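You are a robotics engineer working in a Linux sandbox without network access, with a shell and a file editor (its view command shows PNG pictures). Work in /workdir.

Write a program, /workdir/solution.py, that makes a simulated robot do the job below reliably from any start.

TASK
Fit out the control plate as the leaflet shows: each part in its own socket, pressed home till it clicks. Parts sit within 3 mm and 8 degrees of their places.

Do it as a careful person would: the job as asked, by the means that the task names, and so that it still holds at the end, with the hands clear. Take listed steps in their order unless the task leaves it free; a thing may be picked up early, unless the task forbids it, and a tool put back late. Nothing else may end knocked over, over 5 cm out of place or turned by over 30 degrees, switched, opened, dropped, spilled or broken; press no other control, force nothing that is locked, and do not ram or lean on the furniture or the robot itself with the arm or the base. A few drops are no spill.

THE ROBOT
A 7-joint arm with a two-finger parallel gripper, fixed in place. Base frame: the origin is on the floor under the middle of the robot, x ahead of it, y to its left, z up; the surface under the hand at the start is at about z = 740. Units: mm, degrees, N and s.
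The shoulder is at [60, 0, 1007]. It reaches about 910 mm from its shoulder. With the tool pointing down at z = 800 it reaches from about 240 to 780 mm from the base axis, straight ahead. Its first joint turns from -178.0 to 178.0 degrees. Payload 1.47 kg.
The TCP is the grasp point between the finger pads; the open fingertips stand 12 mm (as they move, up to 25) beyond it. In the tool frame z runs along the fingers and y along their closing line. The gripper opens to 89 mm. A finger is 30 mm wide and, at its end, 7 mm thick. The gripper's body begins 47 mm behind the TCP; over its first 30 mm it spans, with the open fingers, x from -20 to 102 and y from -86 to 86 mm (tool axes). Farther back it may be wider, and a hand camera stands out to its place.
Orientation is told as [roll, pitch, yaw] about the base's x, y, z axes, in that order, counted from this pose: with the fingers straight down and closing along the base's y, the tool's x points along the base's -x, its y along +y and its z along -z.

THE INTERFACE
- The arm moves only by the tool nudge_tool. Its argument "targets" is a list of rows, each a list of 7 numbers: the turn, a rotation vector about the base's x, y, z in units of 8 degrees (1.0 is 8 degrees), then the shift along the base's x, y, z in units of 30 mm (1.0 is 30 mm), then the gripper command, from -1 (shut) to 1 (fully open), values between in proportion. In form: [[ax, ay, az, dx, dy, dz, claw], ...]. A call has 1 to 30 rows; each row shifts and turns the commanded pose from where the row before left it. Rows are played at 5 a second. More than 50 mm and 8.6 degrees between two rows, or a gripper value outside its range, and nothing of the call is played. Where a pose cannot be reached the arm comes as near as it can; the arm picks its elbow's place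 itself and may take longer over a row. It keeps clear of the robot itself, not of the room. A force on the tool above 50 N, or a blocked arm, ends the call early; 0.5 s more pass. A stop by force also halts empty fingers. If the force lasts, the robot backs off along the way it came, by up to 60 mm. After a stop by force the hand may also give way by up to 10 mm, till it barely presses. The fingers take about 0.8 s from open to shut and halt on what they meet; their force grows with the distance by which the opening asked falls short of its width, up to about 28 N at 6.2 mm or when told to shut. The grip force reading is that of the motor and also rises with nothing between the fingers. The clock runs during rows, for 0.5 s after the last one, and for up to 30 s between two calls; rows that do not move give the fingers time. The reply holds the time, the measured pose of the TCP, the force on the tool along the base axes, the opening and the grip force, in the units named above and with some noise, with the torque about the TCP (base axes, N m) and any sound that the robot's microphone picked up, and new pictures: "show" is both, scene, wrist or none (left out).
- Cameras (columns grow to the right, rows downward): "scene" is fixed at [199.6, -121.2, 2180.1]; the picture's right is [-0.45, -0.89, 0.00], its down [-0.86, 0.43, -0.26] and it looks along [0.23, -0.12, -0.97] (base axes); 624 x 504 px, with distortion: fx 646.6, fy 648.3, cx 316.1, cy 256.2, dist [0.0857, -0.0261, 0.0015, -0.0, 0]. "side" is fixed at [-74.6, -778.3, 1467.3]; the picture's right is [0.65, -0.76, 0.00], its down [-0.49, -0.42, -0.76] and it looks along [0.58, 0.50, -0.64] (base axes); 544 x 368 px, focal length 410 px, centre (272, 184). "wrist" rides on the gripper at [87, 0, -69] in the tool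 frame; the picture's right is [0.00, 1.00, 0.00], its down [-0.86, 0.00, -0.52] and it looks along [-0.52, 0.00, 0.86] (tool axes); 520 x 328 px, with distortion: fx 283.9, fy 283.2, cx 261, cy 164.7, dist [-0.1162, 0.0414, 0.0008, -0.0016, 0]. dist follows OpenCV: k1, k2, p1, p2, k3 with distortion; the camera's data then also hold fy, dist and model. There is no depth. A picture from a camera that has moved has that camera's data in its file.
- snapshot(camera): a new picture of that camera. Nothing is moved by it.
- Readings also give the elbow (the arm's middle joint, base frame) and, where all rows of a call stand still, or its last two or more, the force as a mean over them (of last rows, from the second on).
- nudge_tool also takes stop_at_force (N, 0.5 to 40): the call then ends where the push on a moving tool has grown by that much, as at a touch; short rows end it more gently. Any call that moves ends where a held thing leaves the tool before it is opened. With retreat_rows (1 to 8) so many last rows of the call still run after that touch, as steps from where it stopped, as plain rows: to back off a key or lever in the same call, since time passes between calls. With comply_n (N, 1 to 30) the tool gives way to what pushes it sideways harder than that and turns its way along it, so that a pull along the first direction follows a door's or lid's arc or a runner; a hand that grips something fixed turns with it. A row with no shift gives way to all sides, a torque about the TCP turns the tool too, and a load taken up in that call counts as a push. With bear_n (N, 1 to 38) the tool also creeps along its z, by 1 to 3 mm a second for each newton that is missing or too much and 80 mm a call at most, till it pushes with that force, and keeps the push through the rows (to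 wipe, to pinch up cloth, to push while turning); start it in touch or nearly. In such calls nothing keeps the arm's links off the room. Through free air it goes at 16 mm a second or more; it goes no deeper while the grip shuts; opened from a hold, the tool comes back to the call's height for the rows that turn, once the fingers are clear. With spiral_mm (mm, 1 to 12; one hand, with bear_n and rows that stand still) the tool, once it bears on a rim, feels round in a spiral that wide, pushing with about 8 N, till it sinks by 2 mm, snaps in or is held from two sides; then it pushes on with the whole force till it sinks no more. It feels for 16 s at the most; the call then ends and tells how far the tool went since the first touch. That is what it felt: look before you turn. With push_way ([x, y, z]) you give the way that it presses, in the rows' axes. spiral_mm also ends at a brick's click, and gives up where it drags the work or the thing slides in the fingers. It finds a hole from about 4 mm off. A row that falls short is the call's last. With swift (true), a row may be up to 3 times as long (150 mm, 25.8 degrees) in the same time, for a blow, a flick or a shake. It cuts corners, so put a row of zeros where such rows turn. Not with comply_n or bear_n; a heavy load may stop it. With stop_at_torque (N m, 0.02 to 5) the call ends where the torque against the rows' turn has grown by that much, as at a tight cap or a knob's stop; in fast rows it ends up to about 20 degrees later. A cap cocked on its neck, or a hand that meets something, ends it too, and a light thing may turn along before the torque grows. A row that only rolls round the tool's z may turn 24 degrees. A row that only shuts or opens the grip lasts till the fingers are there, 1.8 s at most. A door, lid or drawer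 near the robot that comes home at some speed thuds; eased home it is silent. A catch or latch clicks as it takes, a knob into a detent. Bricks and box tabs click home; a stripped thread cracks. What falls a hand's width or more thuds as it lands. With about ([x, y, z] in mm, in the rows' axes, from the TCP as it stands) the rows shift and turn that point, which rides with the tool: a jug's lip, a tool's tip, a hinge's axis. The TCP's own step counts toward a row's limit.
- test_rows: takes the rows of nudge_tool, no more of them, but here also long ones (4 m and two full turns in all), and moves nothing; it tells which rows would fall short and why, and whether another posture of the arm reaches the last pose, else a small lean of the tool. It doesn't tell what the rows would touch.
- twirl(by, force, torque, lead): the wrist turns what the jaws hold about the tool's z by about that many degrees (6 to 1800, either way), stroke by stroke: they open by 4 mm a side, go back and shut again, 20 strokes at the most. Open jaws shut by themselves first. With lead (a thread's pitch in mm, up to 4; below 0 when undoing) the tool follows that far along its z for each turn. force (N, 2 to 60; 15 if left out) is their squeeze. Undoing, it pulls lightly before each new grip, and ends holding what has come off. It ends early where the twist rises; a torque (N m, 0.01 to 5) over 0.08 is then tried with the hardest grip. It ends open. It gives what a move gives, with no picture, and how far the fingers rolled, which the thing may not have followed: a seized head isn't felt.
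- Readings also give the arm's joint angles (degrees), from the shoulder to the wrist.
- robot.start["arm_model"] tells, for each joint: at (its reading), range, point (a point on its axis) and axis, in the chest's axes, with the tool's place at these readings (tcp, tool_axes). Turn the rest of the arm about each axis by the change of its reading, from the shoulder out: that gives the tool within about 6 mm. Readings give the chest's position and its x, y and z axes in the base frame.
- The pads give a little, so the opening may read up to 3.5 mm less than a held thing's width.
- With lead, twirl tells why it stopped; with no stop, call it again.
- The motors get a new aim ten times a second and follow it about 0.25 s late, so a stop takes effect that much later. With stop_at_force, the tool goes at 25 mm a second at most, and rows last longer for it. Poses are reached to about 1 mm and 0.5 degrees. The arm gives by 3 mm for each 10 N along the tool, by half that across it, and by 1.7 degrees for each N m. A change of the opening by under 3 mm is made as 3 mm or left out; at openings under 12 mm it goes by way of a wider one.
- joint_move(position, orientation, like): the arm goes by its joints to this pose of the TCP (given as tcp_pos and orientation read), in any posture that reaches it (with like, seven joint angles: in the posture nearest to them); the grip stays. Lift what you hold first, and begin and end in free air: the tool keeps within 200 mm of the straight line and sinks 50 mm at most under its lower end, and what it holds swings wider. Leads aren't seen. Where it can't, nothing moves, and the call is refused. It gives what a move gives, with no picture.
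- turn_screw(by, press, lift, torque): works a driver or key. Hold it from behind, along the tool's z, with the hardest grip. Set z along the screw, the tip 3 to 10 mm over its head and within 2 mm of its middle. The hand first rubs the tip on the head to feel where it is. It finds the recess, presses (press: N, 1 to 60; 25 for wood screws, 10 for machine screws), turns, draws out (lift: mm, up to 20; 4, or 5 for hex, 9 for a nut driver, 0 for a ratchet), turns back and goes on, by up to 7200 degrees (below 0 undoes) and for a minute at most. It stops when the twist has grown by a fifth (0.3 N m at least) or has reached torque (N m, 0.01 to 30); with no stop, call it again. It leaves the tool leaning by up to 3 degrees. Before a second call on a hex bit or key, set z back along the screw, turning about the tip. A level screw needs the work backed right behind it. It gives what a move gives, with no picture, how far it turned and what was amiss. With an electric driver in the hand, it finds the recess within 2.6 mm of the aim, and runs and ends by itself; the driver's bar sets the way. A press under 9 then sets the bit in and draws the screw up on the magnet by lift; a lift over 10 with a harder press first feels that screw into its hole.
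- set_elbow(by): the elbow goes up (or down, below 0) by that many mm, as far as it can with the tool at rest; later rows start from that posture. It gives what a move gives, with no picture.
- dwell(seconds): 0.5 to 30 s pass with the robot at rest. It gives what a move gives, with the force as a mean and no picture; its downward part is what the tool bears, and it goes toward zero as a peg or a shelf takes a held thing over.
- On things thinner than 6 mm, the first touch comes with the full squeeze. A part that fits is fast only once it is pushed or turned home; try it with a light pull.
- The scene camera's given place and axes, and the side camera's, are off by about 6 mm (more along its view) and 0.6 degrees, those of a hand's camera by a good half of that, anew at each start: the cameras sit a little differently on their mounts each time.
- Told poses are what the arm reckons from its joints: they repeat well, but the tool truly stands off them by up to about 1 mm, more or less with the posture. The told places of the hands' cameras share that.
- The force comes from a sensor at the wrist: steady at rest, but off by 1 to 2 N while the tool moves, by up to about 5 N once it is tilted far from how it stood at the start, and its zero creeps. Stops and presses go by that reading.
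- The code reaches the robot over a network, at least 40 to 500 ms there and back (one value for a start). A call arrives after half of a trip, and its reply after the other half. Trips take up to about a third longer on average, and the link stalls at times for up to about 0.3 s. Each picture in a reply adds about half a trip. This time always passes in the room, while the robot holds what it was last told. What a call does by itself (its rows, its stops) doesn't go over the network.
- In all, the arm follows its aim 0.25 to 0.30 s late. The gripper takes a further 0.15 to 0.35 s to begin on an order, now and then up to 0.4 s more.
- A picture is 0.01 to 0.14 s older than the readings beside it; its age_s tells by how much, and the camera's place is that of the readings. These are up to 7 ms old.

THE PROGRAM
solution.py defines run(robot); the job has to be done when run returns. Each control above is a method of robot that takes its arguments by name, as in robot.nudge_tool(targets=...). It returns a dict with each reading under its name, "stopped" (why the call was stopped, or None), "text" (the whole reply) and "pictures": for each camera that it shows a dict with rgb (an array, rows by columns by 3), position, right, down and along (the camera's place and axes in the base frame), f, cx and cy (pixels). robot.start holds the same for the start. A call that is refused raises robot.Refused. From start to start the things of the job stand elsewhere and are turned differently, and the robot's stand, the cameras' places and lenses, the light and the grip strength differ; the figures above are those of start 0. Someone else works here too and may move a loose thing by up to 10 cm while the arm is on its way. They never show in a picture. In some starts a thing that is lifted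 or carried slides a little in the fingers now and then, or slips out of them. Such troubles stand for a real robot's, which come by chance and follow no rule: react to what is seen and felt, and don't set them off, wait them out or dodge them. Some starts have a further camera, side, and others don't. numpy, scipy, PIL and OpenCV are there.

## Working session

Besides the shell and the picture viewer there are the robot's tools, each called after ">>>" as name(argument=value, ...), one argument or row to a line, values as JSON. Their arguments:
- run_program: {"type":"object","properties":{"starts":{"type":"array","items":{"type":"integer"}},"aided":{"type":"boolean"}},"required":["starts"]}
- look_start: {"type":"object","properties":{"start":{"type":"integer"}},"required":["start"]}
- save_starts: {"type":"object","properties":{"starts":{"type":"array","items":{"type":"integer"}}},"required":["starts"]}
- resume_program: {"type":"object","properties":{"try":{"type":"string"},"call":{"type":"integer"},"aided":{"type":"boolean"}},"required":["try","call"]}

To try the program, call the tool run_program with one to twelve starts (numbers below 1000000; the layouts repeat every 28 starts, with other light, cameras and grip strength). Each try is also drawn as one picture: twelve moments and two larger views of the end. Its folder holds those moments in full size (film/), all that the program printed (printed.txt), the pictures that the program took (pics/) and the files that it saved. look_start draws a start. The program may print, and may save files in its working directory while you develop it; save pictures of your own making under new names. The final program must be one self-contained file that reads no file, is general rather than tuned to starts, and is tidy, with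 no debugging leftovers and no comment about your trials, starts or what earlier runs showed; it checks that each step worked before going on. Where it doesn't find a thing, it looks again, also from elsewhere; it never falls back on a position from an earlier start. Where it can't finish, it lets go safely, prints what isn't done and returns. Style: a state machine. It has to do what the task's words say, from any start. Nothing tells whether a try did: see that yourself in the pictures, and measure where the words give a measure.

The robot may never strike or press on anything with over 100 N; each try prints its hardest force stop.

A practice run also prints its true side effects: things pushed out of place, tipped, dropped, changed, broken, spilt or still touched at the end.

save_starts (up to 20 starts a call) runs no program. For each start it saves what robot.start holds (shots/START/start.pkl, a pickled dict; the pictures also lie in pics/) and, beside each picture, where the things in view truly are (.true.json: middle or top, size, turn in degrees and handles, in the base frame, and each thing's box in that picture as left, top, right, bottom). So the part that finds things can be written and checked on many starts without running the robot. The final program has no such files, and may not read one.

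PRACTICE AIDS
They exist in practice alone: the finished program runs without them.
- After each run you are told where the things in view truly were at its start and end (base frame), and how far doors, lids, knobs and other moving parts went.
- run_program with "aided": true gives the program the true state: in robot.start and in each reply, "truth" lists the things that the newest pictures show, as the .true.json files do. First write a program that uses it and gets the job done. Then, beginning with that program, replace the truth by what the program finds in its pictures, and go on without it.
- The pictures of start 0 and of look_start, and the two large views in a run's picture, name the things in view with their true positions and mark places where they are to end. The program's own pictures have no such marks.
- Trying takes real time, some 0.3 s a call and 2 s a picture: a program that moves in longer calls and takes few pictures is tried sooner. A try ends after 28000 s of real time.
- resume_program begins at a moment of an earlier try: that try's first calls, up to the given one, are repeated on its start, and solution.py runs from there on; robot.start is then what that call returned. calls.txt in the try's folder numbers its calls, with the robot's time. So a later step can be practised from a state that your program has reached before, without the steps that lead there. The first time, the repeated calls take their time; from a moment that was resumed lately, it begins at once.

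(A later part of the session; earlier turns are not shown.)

```bash
cd /workdir && cat src/a_geom.py src/b_arm.py src/c_hand.py src/g_parts.py
```

```text
import enum
import functools
import itertools
from dataclasses import dataclass, field

import cv2
import numpy as np
from scipy.optimize import linear_sum_assignment
from scipy.spatial import ConvexHull
from scipy.spatial.transform import Rotation

import pickle, time  #dbg
np.set_printoptions(precision=2, suppress=True, linewidth=200)  #dbg
def log(*a): open('log.txt', 'a').write(' '.join(' '.join(str(np.round(v, 2) if isinstance(v, (float, np.floating)) else v).split()) if k else str(v) for k, v in enumerate(a)) + '\n')  #dbg
def print(*a): log('**', *a); a[0].startswith(('not done', 'all parts')) and __import__('builtins').print(*a)  #dbg

# ------------------------------------------------------------------ poses

X, Y, Z = np.eye(3)
TOOL_DOWN = np.diag([-1.0, 1.0, -1.0])
NOMINAL_BENCH = 740.0


def unit(v):
    v = np.asarray(v, float)
    return v / np.maximum(np.linalg.norm(v, axis=-1, keepdims=True), 1e-12)


def wrap(angle, period=360.0):
    return (angle + period / 2) % period - period / 2


def turn(axis, degrees):
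    """The rotation matrix about a unit axis."""
    return cv2.Rodrigues(np.asarray(axis, float) * np.radians(degrees))[0]


def turn_vector(rotation):
    """A rotation matrix as a rotation vector in degrees."""
    return np.degrees(Rotation.from_matrix(rotation).as_rotvec())


def pose(position=(0, 0, 0), rotation=None):
    t = np.eye(4)
    t[:3, 3] = position
    if rotation is not None:
        t[:3, :3] = rotation
    return t


def flat_pose(x, y, z, yaw):
    return pose((x, y, z), turn(Z, yaw))


def inverse(t):
    return pose(-t[:3, :3].T @ t[:3, 3], t[:3, :3].T)


def apply(t, points):
    return np.asarray(points, float) @ t[:3, :3].T + t[:3, 3]


def shifted(t, by):
    return pose(t[:3, 3] + by, t[:3, :3])


def heading(v):
    return np.degrees(np.arctan2(v[1], v[0]))


def direction(degrees):
    return np.array([np.cos(np.radians(degrees)), np.sin(np.radians(degrees)), 0.0])


def angle_between(a, b):
    return np.degrees(np.arccos(np.clip(unit(a) @ unit(b), -1, 1)))


def twist(v):
    """The pose for a small motion: a shift in mm, then a rotation vector in radians."""
    return pose(v[:3], cv2.Rodrigues(np.asarray(v[3:6], float))[0])


def gap(a, b):
    """How far two poses are apart, in mm and in degrees."""
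    return np.linalg.norm(a[:3, 3] - b[:3, 3]), np.linalg.norm(turn_vector(a[:3, :3] @ b[:3, :3].T))


def hand_pose(position, facing, lean=0.0):
    """The tool pointing down with its camera side towards the heading `facing`;
    a positive lean lifts the camera side."""
    x = direction(facing)
    rotation = np.column_stack([x, np.cross(-Z, x), -Z])
    return pose(position, rotation @ turn(Y, lean))
# ------------------------------------------------------------------ the arm

LONGEST_HOP = np.array([60, 35, 35, 40, 45, 35, 360])


class Kinematics:
    """Forward and inverse kinematics from the arm model that the robot tells."""

    def __init__(self, start):
        model = start["arm_model"]
        self.limits = np.array(model["range"], float)
        points = np.array(model["point"], float) + start["chest position"]
        axes = unit(model["axis"])
        tool = pose(np.array(model["tcp"]) + start["chest position"], np.array(model["tool_axes"]).T)
        tool[:3, :3] = Rotation.from_matrix(tool[:3, :3]).as_matrix()
        for j, at in enumerate(model["at"]):
            back = pose(points[j]) @ pose(rotation=turn(axes[j], -at)) @ pose(-points[j])
            points[j + 1:] = apply(back, points[j + 1:])
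            axes[j + 1:] = axes[j + 1:] @ back[:3, :3].T
            tool = back @ tool
        self.points, self.axes, self.tool = points, axes, tool
        self.shoulder = points[0]

    def forward(self, joints):
        """The tool's pose, and a point on each joint's axis with that axis."""
        rotation, shift = np.eye(3), np.zeros(3)
        points, axes = np.empty((7, 3)), np.empty((7, 3))
        for j in range(7):
            points[j] = rotation @ self.points[j] + shift
            axes[j] = rotation @ self.axes[j]
            rotation = rotation @ turn(self.axes[j], joints[j])
            shift = points[j] - rotation @ self.points[j]
        return pose(shift, rotation) @ self.tool, points, axes

    def solve(self, target, margin=4.0):
        """Joint angles for a pose with the elbow up, or None where it is out of reach."""
        ax, ay, az = target[:3, :3].T
        wrist = target[:3, 3] - self.shoulder - az * (self.tool[2, 3] - self.points[5, 2])
        offset = self.points[5, 0] - self.points[6, 0]
        upper, fore = self.points[3] - self.points[1], self.points[5] - self.points[3]
        a, b = np.hypot(upper[0], upper[2]), np.hypot(fore[0], fore[2])

        def posture(q7):
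            c, s = np.cos(q7)[:, None], np.sin(q7)[:, None]
            sixth = -(c * ay + s * ax)
            centre = wrist - offset * (c * ax - s * ay)
            span = np.linalg.norm(centre, axis=1)
            rise = np.arctan2(np.hypot(centre[:, 0], centre[:, 1]), centre[:, 2])
            lift = np.arccos(np.clip((a * a + span ** 2 - b * b) / (2 * a * span), -1, 1))
            drop = np.arccos(np.clip((b * b + span ** 2 - a * a) / (2 * b * span), -1, 1))
            q1 = np.arctan2(centre[:, 1], centre[:, 0])
            q2 = rise - lift - np.arctan2(upper[0], upper[2])
            pitch = rise + drop - np.arctan2(fore[0], fore[2])
            along = np.column_stack([np.sin(pitch) * np.cos(q1), np.sin(pitch) * np.sin(q1), np.cos(pitch)])
            return (along * sixth).sum(1), span, q1, q2, pitch, sixth, along

        grid = np.radians(np.arange(-180.0, 181.0, 3.0))
        miss = posture(grid)[0]
        k = np.flatnonzero(miss[:-1] * miss[1:] <= 0)
        q7 = grid[k] + (grid[k + 1] - grid[k]) * miss[k] / (miss[k] - miss[k + 1] + 1e-12)
        _, span, q1, q2, pitch, sixth, along = posture(q7)
        side = np.column_stack([-np.sin(q1), np.cos(q1), 0 * q1])
        q5 = np.arctan2((np.cross(side, sixth) * along).sum(1), (side * sixth).sum(1))
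        q6 = np.arctan2((np.cross(along, az) * sixth).sum(1), along @ az)
        joints = np.degrees(np.column_stack([q1, q2, 0 * q1, pitch - q2, q5, q6, q7]))
        good = ((joints > self.limits[:, 0] + margin) & (joints < self.limits[:, 1] - margin)).all(1)
        good &= (span < a + b - margin) & (np.abs(joints[:, 4]) < 100)
        if not good.any():
            return None
        return joints[good][np.argmin(np.abs(joints[good, 4]))]


class Arm:
    """The robot's moves and its newest readings."""

    def __init__(self, robot):
        self.robot, self.kinematics = robot, Kinematics(robot.start)
        self.claw, self.clicks = 1.0, 0
        self.read(robot.start)

    def read(self, reply):
        rotation = Rotation.from_euler("xyz", reply["orientation"], degrees=True).as_matrix()
        self.tool = pose(reply["tcp_pos"], rotation @ TOOL_DOWN)
        self.joints, self.opening = np.array(reply["joint angles"], float), reply["opening"]
        self.force, self.stopped = np.array(reply["ft_force"], float), reply.get("stopped")
        self.pictures = reply.get("pictures") or {}
        self.clicks += any(sound in str(reply.get("heard")) for sound in ("snap", "click"))
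        self.reply = reply; self.calls = getattr(self, "calls", -1) + 1  #dbg
        open("trace.txt", "a").write(f"{self.calls} {reply['time_s']} {self.tool[:3, 3]} q{self.joints} F{self.force} T{np.array(reply['wrist_torque'])} o{self.opening} {reply.get('heard') or ''} {(self.stopped or '')[:50]}\n")  #dbg
        if reply.get("heard") or self.stopped and "as was asked" not in self.stopped: log("   ~", reply["time_s"], reply.get("heard"), (self.stopped or "")[:60], self.tool[:3, 3])  #dbg

    def rows(self, goal, step=40.0, start=None):
        """The rows that lead straight to a pose."""
        start = self.tool if start is None else start
        spin, shift = turn_vector(goal[:3, :3] @ start[:3, :3].T), goal[:3, 3] - start[:3, 3]
        count = int(max(1, np.ceil(np.linalg.norm(shift) / step), np.ceil(np.linalg.norm(spin) / 6)))
        return [[*(spin / count / 8), *(shift / count / 30), self.claw]] * count

    def still(self, count):
        return [[0, 0, 0, 0, 0, 0, self.claw]] * count

    def play(self, rows, **options):
        """Plays rows; tells whether they ran to their end."""
        for k in range(0, len(rows), 30):
            self.read(self.robot.nudge_tool(targets=np.array(rows[k:k + 30], float).tolist(), **options))
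            if self.stopped:
                return False
        return True

    def move(self, goal, step=40.0, **options):
        return self.play(self.rows(goal, step) + self.still(1), **options)

    def rise(self, height, step=12.0):
        return self.move(shifted(self.tool, Z * height), step)

    def feel(self, goal, step, force):
        """Moves till the force has grown by so much; tells whether that happened on the way."""
        return not self.play(self.rows(goal, step), stop_at_force=force)

    def ease(self):
        """Takes a downward push back."""
        self.play(self.still(2))
        for _ in range(3):
            if self.force[2] > 4:
                self.rise(0.3 * self.force[2], 3)

    def settle(self, goal, within):
        """Works the joints' friction out of a pose."""
        for _ in range(4):
            off = (goal[:3, 3] - self.tool[:3, 3]) * (1, 1, 0.4)
            if np.linalg.norm(off) < within and gap(self.tool, goal)[1] < 0.6:
                return
            self.play(self.rows(goal) + self.still(2))

    def aim_fingers(self, opening):
        """Sets the opening that the next rows ask for."""
        self.claw = float(np.clip(2 * opening / FULL_OPENING - 1, -1, 1))

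    def grip(self, opening):
        self.aim_fingers(opening)
        self.play(self.still(3))

    def swing(self, joints):
        """Goes to a posture with all joints in step, by hops too short to stray; tells whether it got there."""
        hops = int((np.abs(joints - self.joints) / LONGEST_HOP).max()) + 1
        return all(self.hop(q) for q in np.linspace(self.joints, joints, hops + 1)[1:])

    def hop(self, joints):
        goal = self.kinematics.forward(joints)[0]
        angles = Rotation.from_matrix(goal[:3, :3] @ TOOL_DOWN).as_euler("xyz", degrees=True)
        try:
            self.read(self.robot.joint_move(position=goal[:3, 3].tolist(), orientation=angles.tolist(),
                                            like=joints.tolist()))
        except self.robot.Refused:
            log("   hop by rows", self.joints, joints)  #dbg
            self.move(goal, 20)
        if np.abs(joints - self.joints).max() > 8 and not self.stopped: log("   HOP OFF", joints, self.joints)  #dbg
        return not self.stopped and gap(self.tool, goal)[0] < 10
# ------------------------------------------------------------------ the hand's shape and clearance

FULL_OPENING = 88.8
FINGER_HALF_WIDTH = 15.0
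CAMERA_PLACE = np.array([87.0, 0.0, -69.0])
CAMERA_TILT = 31.15
FAR = 30.0
BODY_MARGIN = 4.0


def tip_reach(opening):
    """How far the fingertips stand beyond the TCP; they swing on links of 55 mm."""
    return np.sqrt(55.0 ** 2 - (opening / 2 - 8.93) ** 2) - 30.04


def shell(low, high, step):
    """Points on the surface of a box."""
    axes = [np.linspace(a, b, max(2, int(np.ceil((b - a) / step)) + 1)) for a, b in zip(low, high)]
    grid = np.stack(np.meshgrid(*axes), -1).reshape(-1, 3)
    return grid[(np.isclose(grid, low) | np.isclose(grid, high)).any(1)]


def hand_body():
    housing = shell((-1, -50, -150), (1, 50, -47), 14)
    housing = np.vstack([housing, housing * (0.5, 1, 1)])
    housing[:, 0] *= np.interp(housing[:, 2], (-150, -47), (37, 21))
    camera = shell((-14, -14, -25), (14, 14, 1), 10) @ turn(Y, -CAMERA_TILT).T + CAMERA_PLACE
    bracket = np.linspace((33, 0, -118), (78, 0, -88), 5)
    ring = np.array([40 * direction(a) - z * Z for a in range(0, 360, 30) for z in (165, 195, 225, 255, 285)])
    socket = shell((-10, 38, -175), (10, 53, -155), 20)
    return np.vstack([housing, camera, bracket, ring, socket, shell((-58, -18, -120), (-33, 18, -81), 12)])


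HAND_BODY = hand_body()
LINK_BALL = 62 * unit(shell((-1, -1, -1), (1, 1, 1), 0.7))


@functools.cache
def finger_points(opening):
    tip, y = tip_reach(opening), opening / 2
    knuckle = np.array([0, y + 14, tip - 45])
    elbow = np.array([0, 58 + 0.33 * opening, -40 - 0.33 * opening])
    one = np.vstack([shell((-15, y, tip - 45), (15, y + 7, tip), 5),
                     shell((-7, y + 7, tip - 45), (7, y + 14, tip - 11), 7),
                     *[np.linspace(knuckle, elbow, 5) + (x, 4, 3) for x in (-14, 14)]])
    return np.vstack([one, one * (1, -1, 1)])


class Obstacles:
    """Boxes, each given as (pose, half sizes), that stand on the bench."""

    def __init__(self, boxes, bench):
        self.bench = bench
        self.poses, self.halves = (np.array(v) for v in zip(*boxes))
        reach = (np.abs(self.poses[:, :3, :3]) @ self.halves[:, :, None])[..., 0] + FAR
        self.low, self.high = self.poses[:, :3, 3] - reach, self.poses[:, :3, 3] + reach

    def distance(self, points):
        """How near the points come to a box, up to FAR."""
        near = np.flatnonzero((self.low < points.max(0)).all(1) & (self.high > points.min(0)).all(1))
        i, k = np.nonzero(((points[:, None] > self.low[near]) & (points[:, None] < self.high[near])).all(2))
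        poses = self.poses[near[k]]
        over = np.abs(np.einsum("pi,pij->pj", points[i] - poses[:, :3, 3], poses[:, :3, :3])) - self.halves[near[k]]
        return (np.linalg.norm(np.maximum(over, 0), axis=1) + np.minimum(over.max(1), 0)).min(initial=FAR)

    def beside(self, points):
        """For each point, how far it is from the nearest box."""
        over = np.abs((points[None] - self.poses[:, None, :3, 3]) @ self.poses[:, :3, :3]) - self.halves[:, None]
        return np.linalg.norm(np.maximum(over, 0), axis=2).min(0)

    def clearance(self, points):
        return min(self.distance(points), points[:, 2].min() - self.bench)

    def around_hand(self, tool, opening):
        """The room that the fingers have, or the hand's body with its margin if that is less."""
        return min(self.distance(apply(tool, finger_points(round(opening)))),
                   self.clearance(apply(tool, HAND_BODY)) - BODY_MARGIN)

    def around_arm(self, joint_points):
        wrist, elbow = joint_points[5], joint_points[3]
        balls = np.linspace(wrist, (wrist + elbow) / 2, 4)
        return self.clearance((balls[:, None] + LINK_BALL).reshape(-1, 3)) - BODY_MARGIN
class Fixture:
    """A tall thing beside the work, from its side profile. Its origin is the middle of its lower front edge."""

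    def __init__(self, paint, width, profile):
        self.paint, self.width, self.profile, self.at = paint, width, np.array(profile, float), None
        self.model = Model([(np.array([(x, y, z) for y in span(0, width) for x, z in self.profile]), paint)])

    def boxes(self):
        """Thick slabs behind its front and under its top, with a margin."""
        found = []
        for a, b in itertools.pairwise(self.profile[:-1]):
            face = self.at @ pose((a[0], 0, a[1]), turn(Y, 90 - heading(b - a)))
            halves = np.array([120, self.width, np.linalg.norm(b - a)]) / 2
            found.append((face @ pose(halves * (1, 0, 1)), halves + 3))
        return found


def bench_fixtures():
    """The leaflet's board, which leans back, and the two bins."""
    side = ((0, 0), (0, 59), (59, 120), (222, 120), (222, 0))
    return [Fixture("paper", 421, ((0, 2), (147, 264), (3, 0))), Fixture("yellow", 150, side), Fixture("red", 150, side)]


@dataclass(eq=False)
class Thing:
    """`alike` is the turn about its upright axis after which it looks the same, `axis` the axis
    it is round about, `lies` how it is usually put out, `at` its pose as last seen, and `known`
    whether that was from close by. `bare` is a holder's model without what it holds.
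    The card alone does not stand by itself."""

    name: str
    model: Model
    alike: int = 360
    axis: np.ndarray = None
    lies: np.ndarray = field(default_factory=lambda: np.eye(3))
    bare: Model = None
    at: np.ndarray = None
    known: bool = False
    stands: bool = True
    fitted: bool = False

    def box(self):
        """The room that a holder takes."""
        return self.model.boxes(self.at)[0]

    def rests(self):
        """All the ways in which it can come to lie."""
        if self.axis is X:
            return [np.eye(3)]
        sides = [turn(Y, -90)] + [turn(Y, 90), turn(X, 90), turn(X, -90)] * (self.axis is None)
        return [np.eye(3), *sides, turn(X, 180)]


@dataclass(eq=False, kw_only=True)
class Part(Thing):
    """`seat` is its fitted pose on the plate, `body` the box that the pads may hold, and `tips` the
    fingertips' height on it for fitting. It meets its socket `depth` above its seat, is safely in it
    below `catch`, and clicks under less than `push`; `thumb` is where its top may be pressed.
    `letters` are inked points of a label that tells its way round. A `dropped` part may lie anyhow.
    `vain` holds the tool's poses at which taking it has failed."""

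    seat: np.ndarray
    body: np.ndarray
    tips: float
    depth: float
    catch: float = 5.0
    push: float = 21.0
    thumb: tuple = (0, 0)
    letters: np.ndarray = None
    dropped: bool = False
    clicked: bool = False
    setbacks: int = 0
    vain: list = field(default_factory=list)

    def box(self):
        """The room that it takes; a dome counts only up to its rim."""
        if self.axis is Z:
            return self.at @ pose(self.body.mean(1)), np.ptp(self.body, axis=1) / 2
        return self.model.box(self.at)

    def load(self, hand):
        """Points all round it, in the frame of the tool that holds it."""
        return apply(inverse(hand), shell(self.model.low, self.model.high, 9))

    def closings(self, at):
        """The directions, in its frame, along which the fingers can close on it as it lies."""
        up = at[2, :3]
        if self.axis is None:
            ways = [X, Y, Z]
        elif abs(self.axis @ up) > 0.9:
            ways = [turn(self.axis, a) @ Y for a in range(0, 180, 15)]
        else:
            ways = [unit(np.cross(self.axis, up)), self.axis]
        return [way for way in ways if abs(way @ up) < 0.55]

    def across_round(self, closing):
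        return self.axis is not None and abs(self.axis @ closing) < 0.5

    def width(self, closing):
        size = np.append(np.ptp(self.body, axis=1)[:2], self.model.high[2])
        return size[1] if self.across_round(closing) else np.abs(closing) @ size

    def face(self, closing):
        """Points midway between the two places where pads that close this way can bear."""
        grid = np.stack(np.meshgrid(*[np.linspace(a, b, 9)[1:-1] for a, b in self.body]), -1).reshape(-1, 3)
        middle = self.body.mean(1)
        if self.across_round(closing):
            return middle + np.outer(np.unique((grid - middle) @ self.axis), self.axis)
        return grid[np.abs((grid - middle) @ closing) < 1e-6] + closing * (closing @ (self.model.high[2] / 2 * Z - middle))


def leaflet_parts():
    """The parts in the order in which the leaflet fits them."""
    def part(name, model, place, size, heights, tips, depth, **more):
        body = np.array([span(0, size[0]), span(0, size[1]), heights], float)
        return Part(name, model, seat=pose(place), body=body, tips=tips, depth=depth, **more)

    parts = [part("control box", box_model(), (-58, 46, 13), (56, 52), (10, 54), 28, 8.5, thumb=(0, 10)),
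             part("flame card", card_model(), (-1, 46, 13.7), (12, 52), (20, 48.5), 36, 7.5, stands=False)]
    parts += [part(f"{paint} relay", relay_model(paint), (x, 46, 16.6), (22, 28), (8, 40), 20, 7,
                   lies=turn(Y, -90), letters=RELAY_LETTERS) for paint, x in RELAY_BASES.items()]
    parts += [part(f"{paint} plug", plug_model(paint, length), (x, -50, 12.5), (length, 16), (8, 28), 13, 8,
                   lies=turn(X, 90)) for paint, (x, length) in HEADERS.items()]
    parts += [part(f"fuse {k + 1}", fuse_model(), (39, y, 22.2), (51, 14), (0, 14), 4, 6.5,
                   catch=1.2, push=13, axis=X, alike=180) for k, y in enumerate(FUSE_ROWS)]
    parts += [part("fuse cover", cover_model(), (39, -48, 14), (66, 53.8), (0, 26.3), 10, 22.5, catch=2.5, push=18, alike=180)]
    parts += [part(f"{paint} lens", lens_model(paint), (94, y, 17.6), (22, 22), (0, 15), 5, 7.2, axis=Z, alike=30)
              for paint, y in LAMPS.items()]
    return parts + [part("timer knob", knob_model(), (125, -47, 20), (23.6, 23.6), (0, 17), 5, 9, axis=Z)]


PLATE = plate_model()
```

```bash
cd /workdir && cat src/h_plan.py
```

```text
# ------------------------------------------------------------------ what stands where, and how to move among it

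PLATE_BERTH = 45.0
LIFT = 14.0
HOVER = 50.0


class Room:
    """The bench with the plate, the parts and whatever else stands on it."""

    def __init__(self, kinematics):
        self.kinematics = kinematics
        self.bench, self.plate, self.chart = NOMINAL_BENCH, None, None
        self.parts = leaflet_parts()
        self.holders = [Thing("plug block", block_model(True), bare=block_model(False)), Thing("fuse cradle", cradle_model(), alike=180)]
        self.fixtures, self.strangers = bench_fixtures(), []

    def known(self, without=None):
        return [thing for thing in self.holders + self.parts if thing.at is not None and thing is not without]

    def obstacles(self, without=None):
        boxes = [thing.box() for thing in self.known(without)]
        return Obstacles(self.strangers + self.fixture_boxes() + PLATE.boxes(self.plate) + boxes, self.bench)

    def fitted(self):
        return [part for part in self.parts if part.fitted]

    def place_plate(self, at):
        self.plate = flat_pose(*at[:2, 3], self.bench, heading(at[:3, 0]))
        for part in self.fitted():
            part.at = self.plate @ part.seat

    def fixture_boxes(self):
        return [box for fixture in self.fixtures if fixture.at is not None for box in fixture.boxes()]

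    def fixed_boxes(self):
        return self.fixture_boxes() + PLATE.boxes(self.plate) + [part.box() for part in self.fitted()]

    def scenery(self, without=None):
        fixtures = [(fixture.model, fixture.at) for fixture in self.fixtures if fixture.at is not None]
        return [(PLATE, self.plate), *fixtures] + [(thing.bare or thing.model, thing.at) for thing in self.known(without)]

    def assembly(self):
        """One model of the plate with the parts fitted so far."""
        return Model(PLATE.pieces + [(apply(part.seat, corners), paint) for part in self.fitted()
                                     for corners, paint in part.model.pieces if np.ptp(corners, axis=0).max() > 10])

    def resting(self, model, xy, rotation):
        """The pose of a model that rests on the bench with its middle over a point."""
        lowest = (model.hull @ rotation[2]).min()
        return pose((*(np.asarray(xy) - (rotation @ model.middle)[:2]), self.bench - lowest), rotation)

    def over_goal(self, part, move):
        """The part's pose where carrying it ends."""
        return shifted(self.plate @ move.goal, Z * (part.depth + 7)) if move.fits else shifted(move.goal, Z * 12)

    def gates(self, place):
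        """The points just outside the plate's side and end that are nearest to a place."""
        x, y, _ = apply(inverse(self.plate), place)
        end, side = PLATE.high[:2] + PLATE_BERTH
        return apply(self.plate, [(x, np.copysign(side, y), 0), (np.copysign(end, x), y, 0)])

    def free_spots(self, part, obstacles):
        """Clear places to set a part down: roomy ones on its way that the arm reaches well come first."""
        spots = self.chart.spots()
        space = obstacles.beside(np.column_stack([spots, np.full(len(spots), self.bench + 8)]))
        space -= np.linalg.norm(part.model.high[:2])
        reach = np.linalg.norm(spots - self.kinematics.shoulder[:2], axis=1)
        gate = self.gates(apply(self.plate, part.seat[:3, 3]))[0]
        way = np.linalg.norm(spots - part.at[:2, 3], axis=1) + np.linalg.norm(spots - gate[:2], axis=1)
        merit = np.minimum(space, 70) - 0.3 * np.maximum(np.abs(reach - 500) - 90, 0) - 0.06 * way
        chosen = []
        for k in np.argsort(-merit):
            if space[k] > 18 and all(np.linalg.norm(spots[k] - other) > 60 for other in chosen):
                chosen.append(spots[k])
        return chosen[:10]

    def viewpoint(self, target, distance, facing, leans):
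        """A pose from which the hand's camera sees a point clear of the fingers, as near
        as can be to this facing and to the first of the leans."""
        obstacles = self.obstacles()
        options = itertools.product(enumerate(leans), range(-165, 181, 15))
        for (_, lean), spin in sorted(options, key=lambda option: 40 * option[0][0] + abs(option[1])):
            tool = hand_pose(target, facing + spin, lean)
            tool = shifted(tool, -tool[:3, :3] @ (CAMERA_PLACE + distance * turn(Y, -23) @ Z))
            joints = self.kinematics.solve(tool, 8.0)
            if (joints is not None and tool[2, 3] > self.bench + 85 and obstacles.around_hand(tool, FULL_OPENING) > 10
                    and obstacles.around_arm(self.kinematics.forward(joints)[1]) > 5):
                return tool
        return None

    def tracks(self, start, goal, obstacles):
        """Lines of points for carrying a part between two places, as (cost, points between them).
        A stretch costs more where it does not lead over the bare bench."""
        corners = [(*((PLATE.high[:2] + PLATE_BERTH) * signs), 0) for signs in itertools.product((1, -1), repeat=2)]
        nodes = np.vstack([start, goal, self.gates(start), self.gates(goal), apply(self.plate, corners)])
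        nodes[:, 2] = self.bench + 8
        legs = nodes[None] - nodes[:, None]
        points = (nodes[:, None, None] + np.linspace(0, 1, 25)[:, None] * legs[:, :, None]).reshape(-1, 3)
        weights = 1 + 5 * (obstacles.beside(points) < 20) + 30 * (self.chart.inland(points) < 35)
        costs = np.linalg.norm(legs, axis=2) * weights.reshape(len(nodes), len(nodes), -1).mean(2) + 40
        tracks = [(sum(costs[leg] for leg in itertools.pairwise((0, *way, 1))), nodes[list(way)])
                  for count in range(4) for way in itertools.permutations(range(2, len(nodes)), count)]
        return [tracks[0], *sorted((track for track in tracks if track[0] < tracks[0][0]), key=lambda t: t[0])[:5]]

    def route(self, joints, goal, opening, obstacles, load=np.zeros((0, 3))):
        """A clear way to a pose: the height to rise to first, and the postures to pass.
        `load` holds points of what is carried, in the tool's frame."""
        solve, forward = self.kinematics.solve, self.kinematics.forward
        points = np.vstack([HAND_BODY, finger_points(round(opening)), load])
        start, last = forward(joints)[0], solve(goal)
        if last is None:
            return None

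        def level_of(tool):
            return apply(tool, points)[:, 2].min() - self.bench

        def levelled(tool, level):
            return shifted(tool, Z * (level - level_of(tool)))

        def raised(tool, level):
            higher = (shifted(tool, Z * height) for height in np.arange(level - level_of(tool), 0, -15))
            return next((at for at in higher if solve(at) is not None), tool)

        def drawn_in(tool, level):
            out = tool[:3, 3] * (1, 1, 0)
            inward = unit(out) * (np.clip(np.linalg.norm(out), 380, 520) - np.linalg.norm(out))
            return levelled(shifted(tool, inward), max(level, level_of(tool)))

        def straightened(postures):
            """The same way with further postures, which keep the tool to straight lines and to its level."""
            passed = postures[:1]
            for a, b in itertools.pairwise(postures):
                ends = forward(a)[0], forward(b)[0]
                for share in np.linspace(0, 1, int(np.abs(b - a).max() / 22) + 2)[1:-1]:
                    place = (1 - share) * ends[0][:3, 3] + share * ends[1][:3, 3]
                    level = (1 - share) * level_of(ends[0]) + share * level_of(ends[1])
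                    passed.append(solve(levelled(pose(place, forward(a + share * (b - a))[0][:3, :3]), level)))
                passed.append(b)
            return [q for q in passed if q is not None]

        def along(track, level):
            lengths = np.cumsum(np.linalg.norm(np.diff([start[:3, 3], *track, goal[:3, 3]], axis=0)[:, :2], axis=1))
            return [levelled(pose(place, forward(joints + (last - joints) * length / lengths[-1])[0][:3, :3]), level)
                    for place, length in zip(track, lengths)]

        def clear(postures):
            ends = [apply(forward(q)[0], points) for q in (postures[0], postures[-1])]
            rooms = [max(obstacles.distance(end) - 1, 3) for end in ends]
            floor = min(12, *(end[:, 2].min() - self.bench - 1 for end in ends))
            for a, b in itertools.pairwise(postures):
                for q in np.linspace(a, b, int(np.abs(b - a).max() / 2.5) + 2):
                    tool, joint_points, _ = forward(q)
                    now = apply(tool, points)
                    wanted = min(18, *(room + 0.08 * np.abs(now - end).max() for room, end in zip(rooms, ends)))
                    if (obstacles.distance(now) < wanted or now[:, 2].min() < self.bench + floor
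                            or obstacles.around_arm(joint_points) < 0):
                        return False
            return True

        if len(load):
            ways = [(cost + 5 * level, track, level) for cost, track in self.tracks(start[:3, 3], goal[:3, 3], obstacles)
                    for level in (25, 40, 55, 70, 90, 130)]
            ways = [way[1:] for way in sorted(ways, key=lambda way: way[0])]
        else:
            ways = [((), level) for level in (90, 130)]
        for track, level in ways + [(None, 110), ((), 200), (None, 150), (None, 200), ((), 290), (None, 290)]:
            between = [drawn_in(tool, level) for tool in (start, goal)] if track is None else along(track, level)
            tools = [raised(start, level), *between, raised(goal, level)]
            postures = [joints if tool is start else solve(tool) for tool in tools]
            if all(q is not None for q in postures) and (clear(postures) or clear(postures := straightened(postures))):
                self.way = (level, len(postures), "in" if track is None else apply(inverse(self.plate), np.array([start[:3, 3], *track, goal[:3, 3]]))[:, :2].round().astype(int).tolist())  #dbg
                return tools[0][2, 3] - start[2, 3], postures[1:]
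        return None


@dataclass
class Move:
    """One pick and place: the tool in the part's frame, the openings before, on and after it,
    and where the part goes: on the plate if it `fits`, else in the base frame."""

    hand: np.ndarray
    opening: float
    width: float
    release: float
    goal: np.ndarray
    fits: bool


class Planner:
    """Finds the next move of a part. One that cannot be fitted as it lies is first set down
    within easy reach, or stood upright there."""

    LEANS = sorted(range(-45, 71, 5), key=lambda lean: abs(lean - 1))

    def __init__(self, room, part):
        self.room, self.part, self.kinematics = room, part, room.kinematics
        self.obstacles = room.obstacles(part)
        self.spots = room.free_spots(part, self.obstacles)
        self.margin, self.seatings = 2.5, []

    def plan(self, joints, aside=False):
        """The best move that the arm can get to from a posture; if `aside`, one that ends on the bench."""
        part, last_resort = self.part, None
        self.seatings = list(self.seat_grasps())
        for steps, self.margin in ((0, 3.0), (1, 7.0), (2, 7.0), (0, 1.0), (1, 2.5), (2, 2.5), (3, 2.5),
                                   (0, 0.3), (1, 0.3), (2, 0.3), (3, 0.3)):
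            for move in itertools.islice(self.first_moves(part.at, steps) if self.seatings and steps >= aside else (), 6):
                tool = part.at @ move.hand
                if (self.has_route(self.kinematics.solve(shifted(tool, Z * LIFT)), move)
                        and self.room.route(joints, self.hover(tool), FULL_OPENING, self.room.obstacles())):
                    if not any(np.less(gap(tool, other), (8, 20)).all() for other in part.vain):
                        return move
                    last_resort = last_resort or move
        return last_resort

    def hover(self, tool):
        """A pose over a grasp at which the open hand has room."""
        hovers = [shifted(tool, Z * (HOVER + more)) for more in (0, 20, 45)]
        return next((at for at in hovers if self.obstacles.around_hand(at, FULL_OPENING) > 6), hovers[0])

    def blocker(self, joints):
        """A loose part without which this one could be taken."""
        middle = apply(self.part.at, self.part.model.middle)
        near = [part for part in self.room.parts if part is not self.part and not part.fitted and part.stands
                and part.at is not None and np.linalg.norm(apply(part.at, part.model.middle) - middle) < 110]
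        for other in sorted(near, key=lambda part: gap(part.at, self.part.at)[0]):
            at, other.at = other.at, None
            freed = Planner(self.room, self.part).plan(joints)
            other.at = at
            if freed and Planner(self.room, other).plan(joints, aside=True):
                return other
        return None

    def has_route(self, joints, move):
        goal = self.room.over_goal(self.part, move) @ move.hand
        return joints is not None and self.room.route(joints, goal, move.width, self.obstacles, self.part.load(move.hand))

    def first_moves(self, at, steps):
        """The moves after which the part can be fitted with so many set-downs in all."""
        if steps == 0:
            yield from self.fittings(at)
            return
        for up in self.next_rests(at, steps):
            for hand, opening, width in itertools.islice(self.picks(at, up), 3):
                moves = (Move(hand, opening, width, release, goal, False)
                         for goal, release in itertools.islice(self.places(hand, width, up), 12)
                         if any(self.first_moves(goal, steps - 1)))
                yield from itertools.islice(moves, 2)

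    def next_rests(self, at, steps):
        """The sides that may be upward after the first of so many set-downs.
        A fallen card is laid on its back, or stood so that it tips onto it."""
        if not self.part.stands:
            return [X, *(unit(edge + 0.27 * X) for edge in (Z, -Z, Y, -Y)), -X] * bool(at[2, 2] <= 0.98)
        rests = sorted((Z, X, -X, Y, -Y, -Z), key=lambda up: -up @ at[2, :3])
        return [up for up in [up for up in rests[1:5] if up[2] > rests[0][2]] + rests[:1] if 1 - up[2] < steps]

    def space(self, tool, opening, width):
        """The least room that the hand has on its way down to a pose and as it shuts there."""
        for height in (0, 50):
            joints = self.kinematics.solve(shifted(tool, Z * height), 7.0)
            if joints is None or self.obstacles.around_arm(self.kinematics.forward(joints)[1]) < 0:
                return -np.inf
        if apply(tool, finger_points(round(width)))[:, 2].min() < self.room.bench + 0.3:
            return -np.inf
        stations = [(0, width)] + [(height, opening) for height in (0, 10, 22, 45)]
        return min(self.obstacles.around_hand(shifted(tool, Z * h), o) for h, o in stations)

    def widest(self, tool, width, extras, margin):
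        """The first of the openings that has room at a pose, or None."""
        for extra in extras:
            opening = min(width + extra, FULL_OPENING)
            space = self.space(tool, opening, width)
            if space >= margin:
                return opening
            if space < -12:
                break
        return None

    def opening(self, tool, width):
        return self.widest(tool, width, (20, 13, 8) if self.margin > 0.5 else (8, 4), self.margin)

    def release(self, tool, width):
        """How far the fingers can open at the socket, or None where they have no room there."""
        return (self.widest(tool, width, (12, 8), 2.5) or width + 4) if self.space(tool, width + 4, width) > 0.5 else None

    def seat_grasps(self):
        """The grasps that have room at the socket: (tool on the part, width, seat, release, merit)."""
        part, plate = self.part, self.room.plate
        ways = [X] if not part.stands else [X, Y] if part.axis is None else [Y]
        for lean, closing, side, spin in itertools.product([0] if part.stands else self.LEANS, ways, (1, -1),
                                                           range(0, 360, part.alike)):
            seat = part.seat @ pose(rotation=turn(Z, spin))
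            width = part.width(closing)
            y = side * (turn(Z, -spin) @ closing if part.axis is Z else closing)
            rotation = np.column_stack([np.cross(y, -Z), y, -Z]) @ turn(Y, lean)
            hand = pose(Z * part.tips - rotation[:, 2] * tip_reach(width), rotation)
            tool = plate @ seat @ hand
            if release := self.release(tool, width):
                merit = min(self.space(tool, width + 4, width), 5) - 0.13 * width - abs(lean) - self.wrist_cost(tool)
                yield hand, width, seat, release, merit

    def wrist_cost(self, tool):
        roll = abs(self.kinematics.solve(tool)[6])
        return 0.005 * roll + 0.1 * max(roll - 140, 0)

    def fittings(self, at):
        """The moves that take the part straight into its socket, the best first.
        The card alone is righted on the way."""
        options, part = [], self.part
        if not part.stands and at[2, 2] <= 0.98:
            return (Move(hand, opening, width, release, part.seat, True) for hand, opening, width in self.picks(at, Z)
                    if (release := self.release(self.room.plate @ part.seat @ hand, width)))
        for hand, width, seat, release, merit in self.seatings if at[2, 2] > 0.98 else ():
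            opening = self.opening(at @ hand, width)
            if opening:
                options.append((merit + 0.1 * opening - self.wrist_cost(at @ hand), Move(hand, opening, width, release, seat, True)))
        return [move for _, move in sorted(options, key=lambda option: -option[0])]

    def picks(self, at, up):
        """Grasps of the part as it lies with which it can be set down with `up` upward."""
        part, now = self.part, at[2, :3]
        closings = [c for c in part.closings(at) if abs(c @ up) < 0.01]
        options = []
        for closing, side, lean in itertools.product(closings, (1, -1), self.LEANS):
            y = side * closing
            z = turn(y, lean) @ unit(y * (y @ now) - now)
            after = np.degrees(np.arctan2(np.cross(y, z) @ up, -z @ up))
            if -45.1 < after < 70.1:
                strain = max(max(a - 1, -1.7 * a) for a in (lean, after))
                options.append((strain + 0.1 * part.width(closing) + 25 * abs(closing[2]), np.column_stack([np.cross(y, z), y, z])))
        floors = [(way, (part.model.hull @ way).min()) for way in (now, up)]
        for _, rotation in sorted(options, key=lambda option: option[0]):
            width = part.width(rotation[:, 1])
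            if self.kinematics.solve(at @ pose(part.body.mean(1) - 20 * rotation[:, 2], rotation)) is None:
                continue
            for lift in (2.5, 6, 10, 15):
                hand = self.pad_place(rotation, width, floors, lift)
                opening = hand is not None and self.opening(at @ hand, width)
                if opening:
                    yield hand, opening, width
                    break

    def pad_place(self, rotation, width, floors, lift):
        """The tool's pose on the part that gives the pads the best hold and keeps the fingertips
        `lift` above each floor, given as (up, level) in the part's frame."""
        face, axes = self.part.face(rotation[:, 1]), rotation[:, ::2]
        middle = face.mean(0)
        face = (face - middle) @ axes
        tips = np.stack(np.meshgrid(np.arange(-20, 20.5), np.arange(-16, 14.5, 0.5)), -1).reshape(-1, 2)
        for up, level in floors:
            corner = FINGER_HALF_WIDTH * abs(rotation[:, 0] @ up) + (width / 2 + 17) * abs(rotation[:, 1] @ up)
            tips = tips[(middle + tips @ axes.T) @ up - corner > level + lift]
        if not len(tips):
            return None
        off = face - tips[:, None]
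        held = (np.abs(off[..., 0]) < FINGER_HALF_WIDTH - 1) & (off[..., 1] < -1) & (off[..., 1] > -30)
        centre = np.linalg.norm(held @ face, axis=1) / np.maximum(held.sum(1), 1)
        k = np.argmax(held.mean(1) - 0.02 * centre - 0.002 * np.abs(tips[:, 0]) + 0.004 * tips[:, 1])
        if held[k].mean() < 0.12 or centre[k] > 16:
            return None
        return pose(middle + axes @ tips[k] - rotation[:, 2] * tip_reach(width), rotation)

    def places(self, hand, width, up):
        """Poses on the bench, with `up` upward, in which this grasp can leave the part."""
        across = unit(up * (up @ hand[:3, 1]) - hand[:3, 1])
        level = np.array([np.cross(across, up), across, up])
        for spot in self.spots:
            outward = heading(spot - self.kinematics.shoulder[:2])
            for facing in (0, 35, -35, 70, -70, 110, -110, 150, -150):
                goal = self.room.resting(self.part.model, spot, turn(Z, outward + facing) @ level)
                release = self.widest(goal @ hand, width, (20, 13), self.margin + 3)
                if release:
                    yield goal, release

    def way_down(self, joints, hand, width):
        """A move from a posture that sets the held part down on any face, upright if it can be."""
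        for up in (Z, X, -X, Y, -Y, -Z):
            if abs(up @ hand[:3, 1]) < 0.2 and (self.part.stands or abs(up[2]) < 0.5):
                for goal, release in itertools.islice(self.places(hand, width, up), 5):
                    move = Move(hand, release, width, release, goal, False)
                    if self.has_route(joints, move):
                        return move
        return None
```

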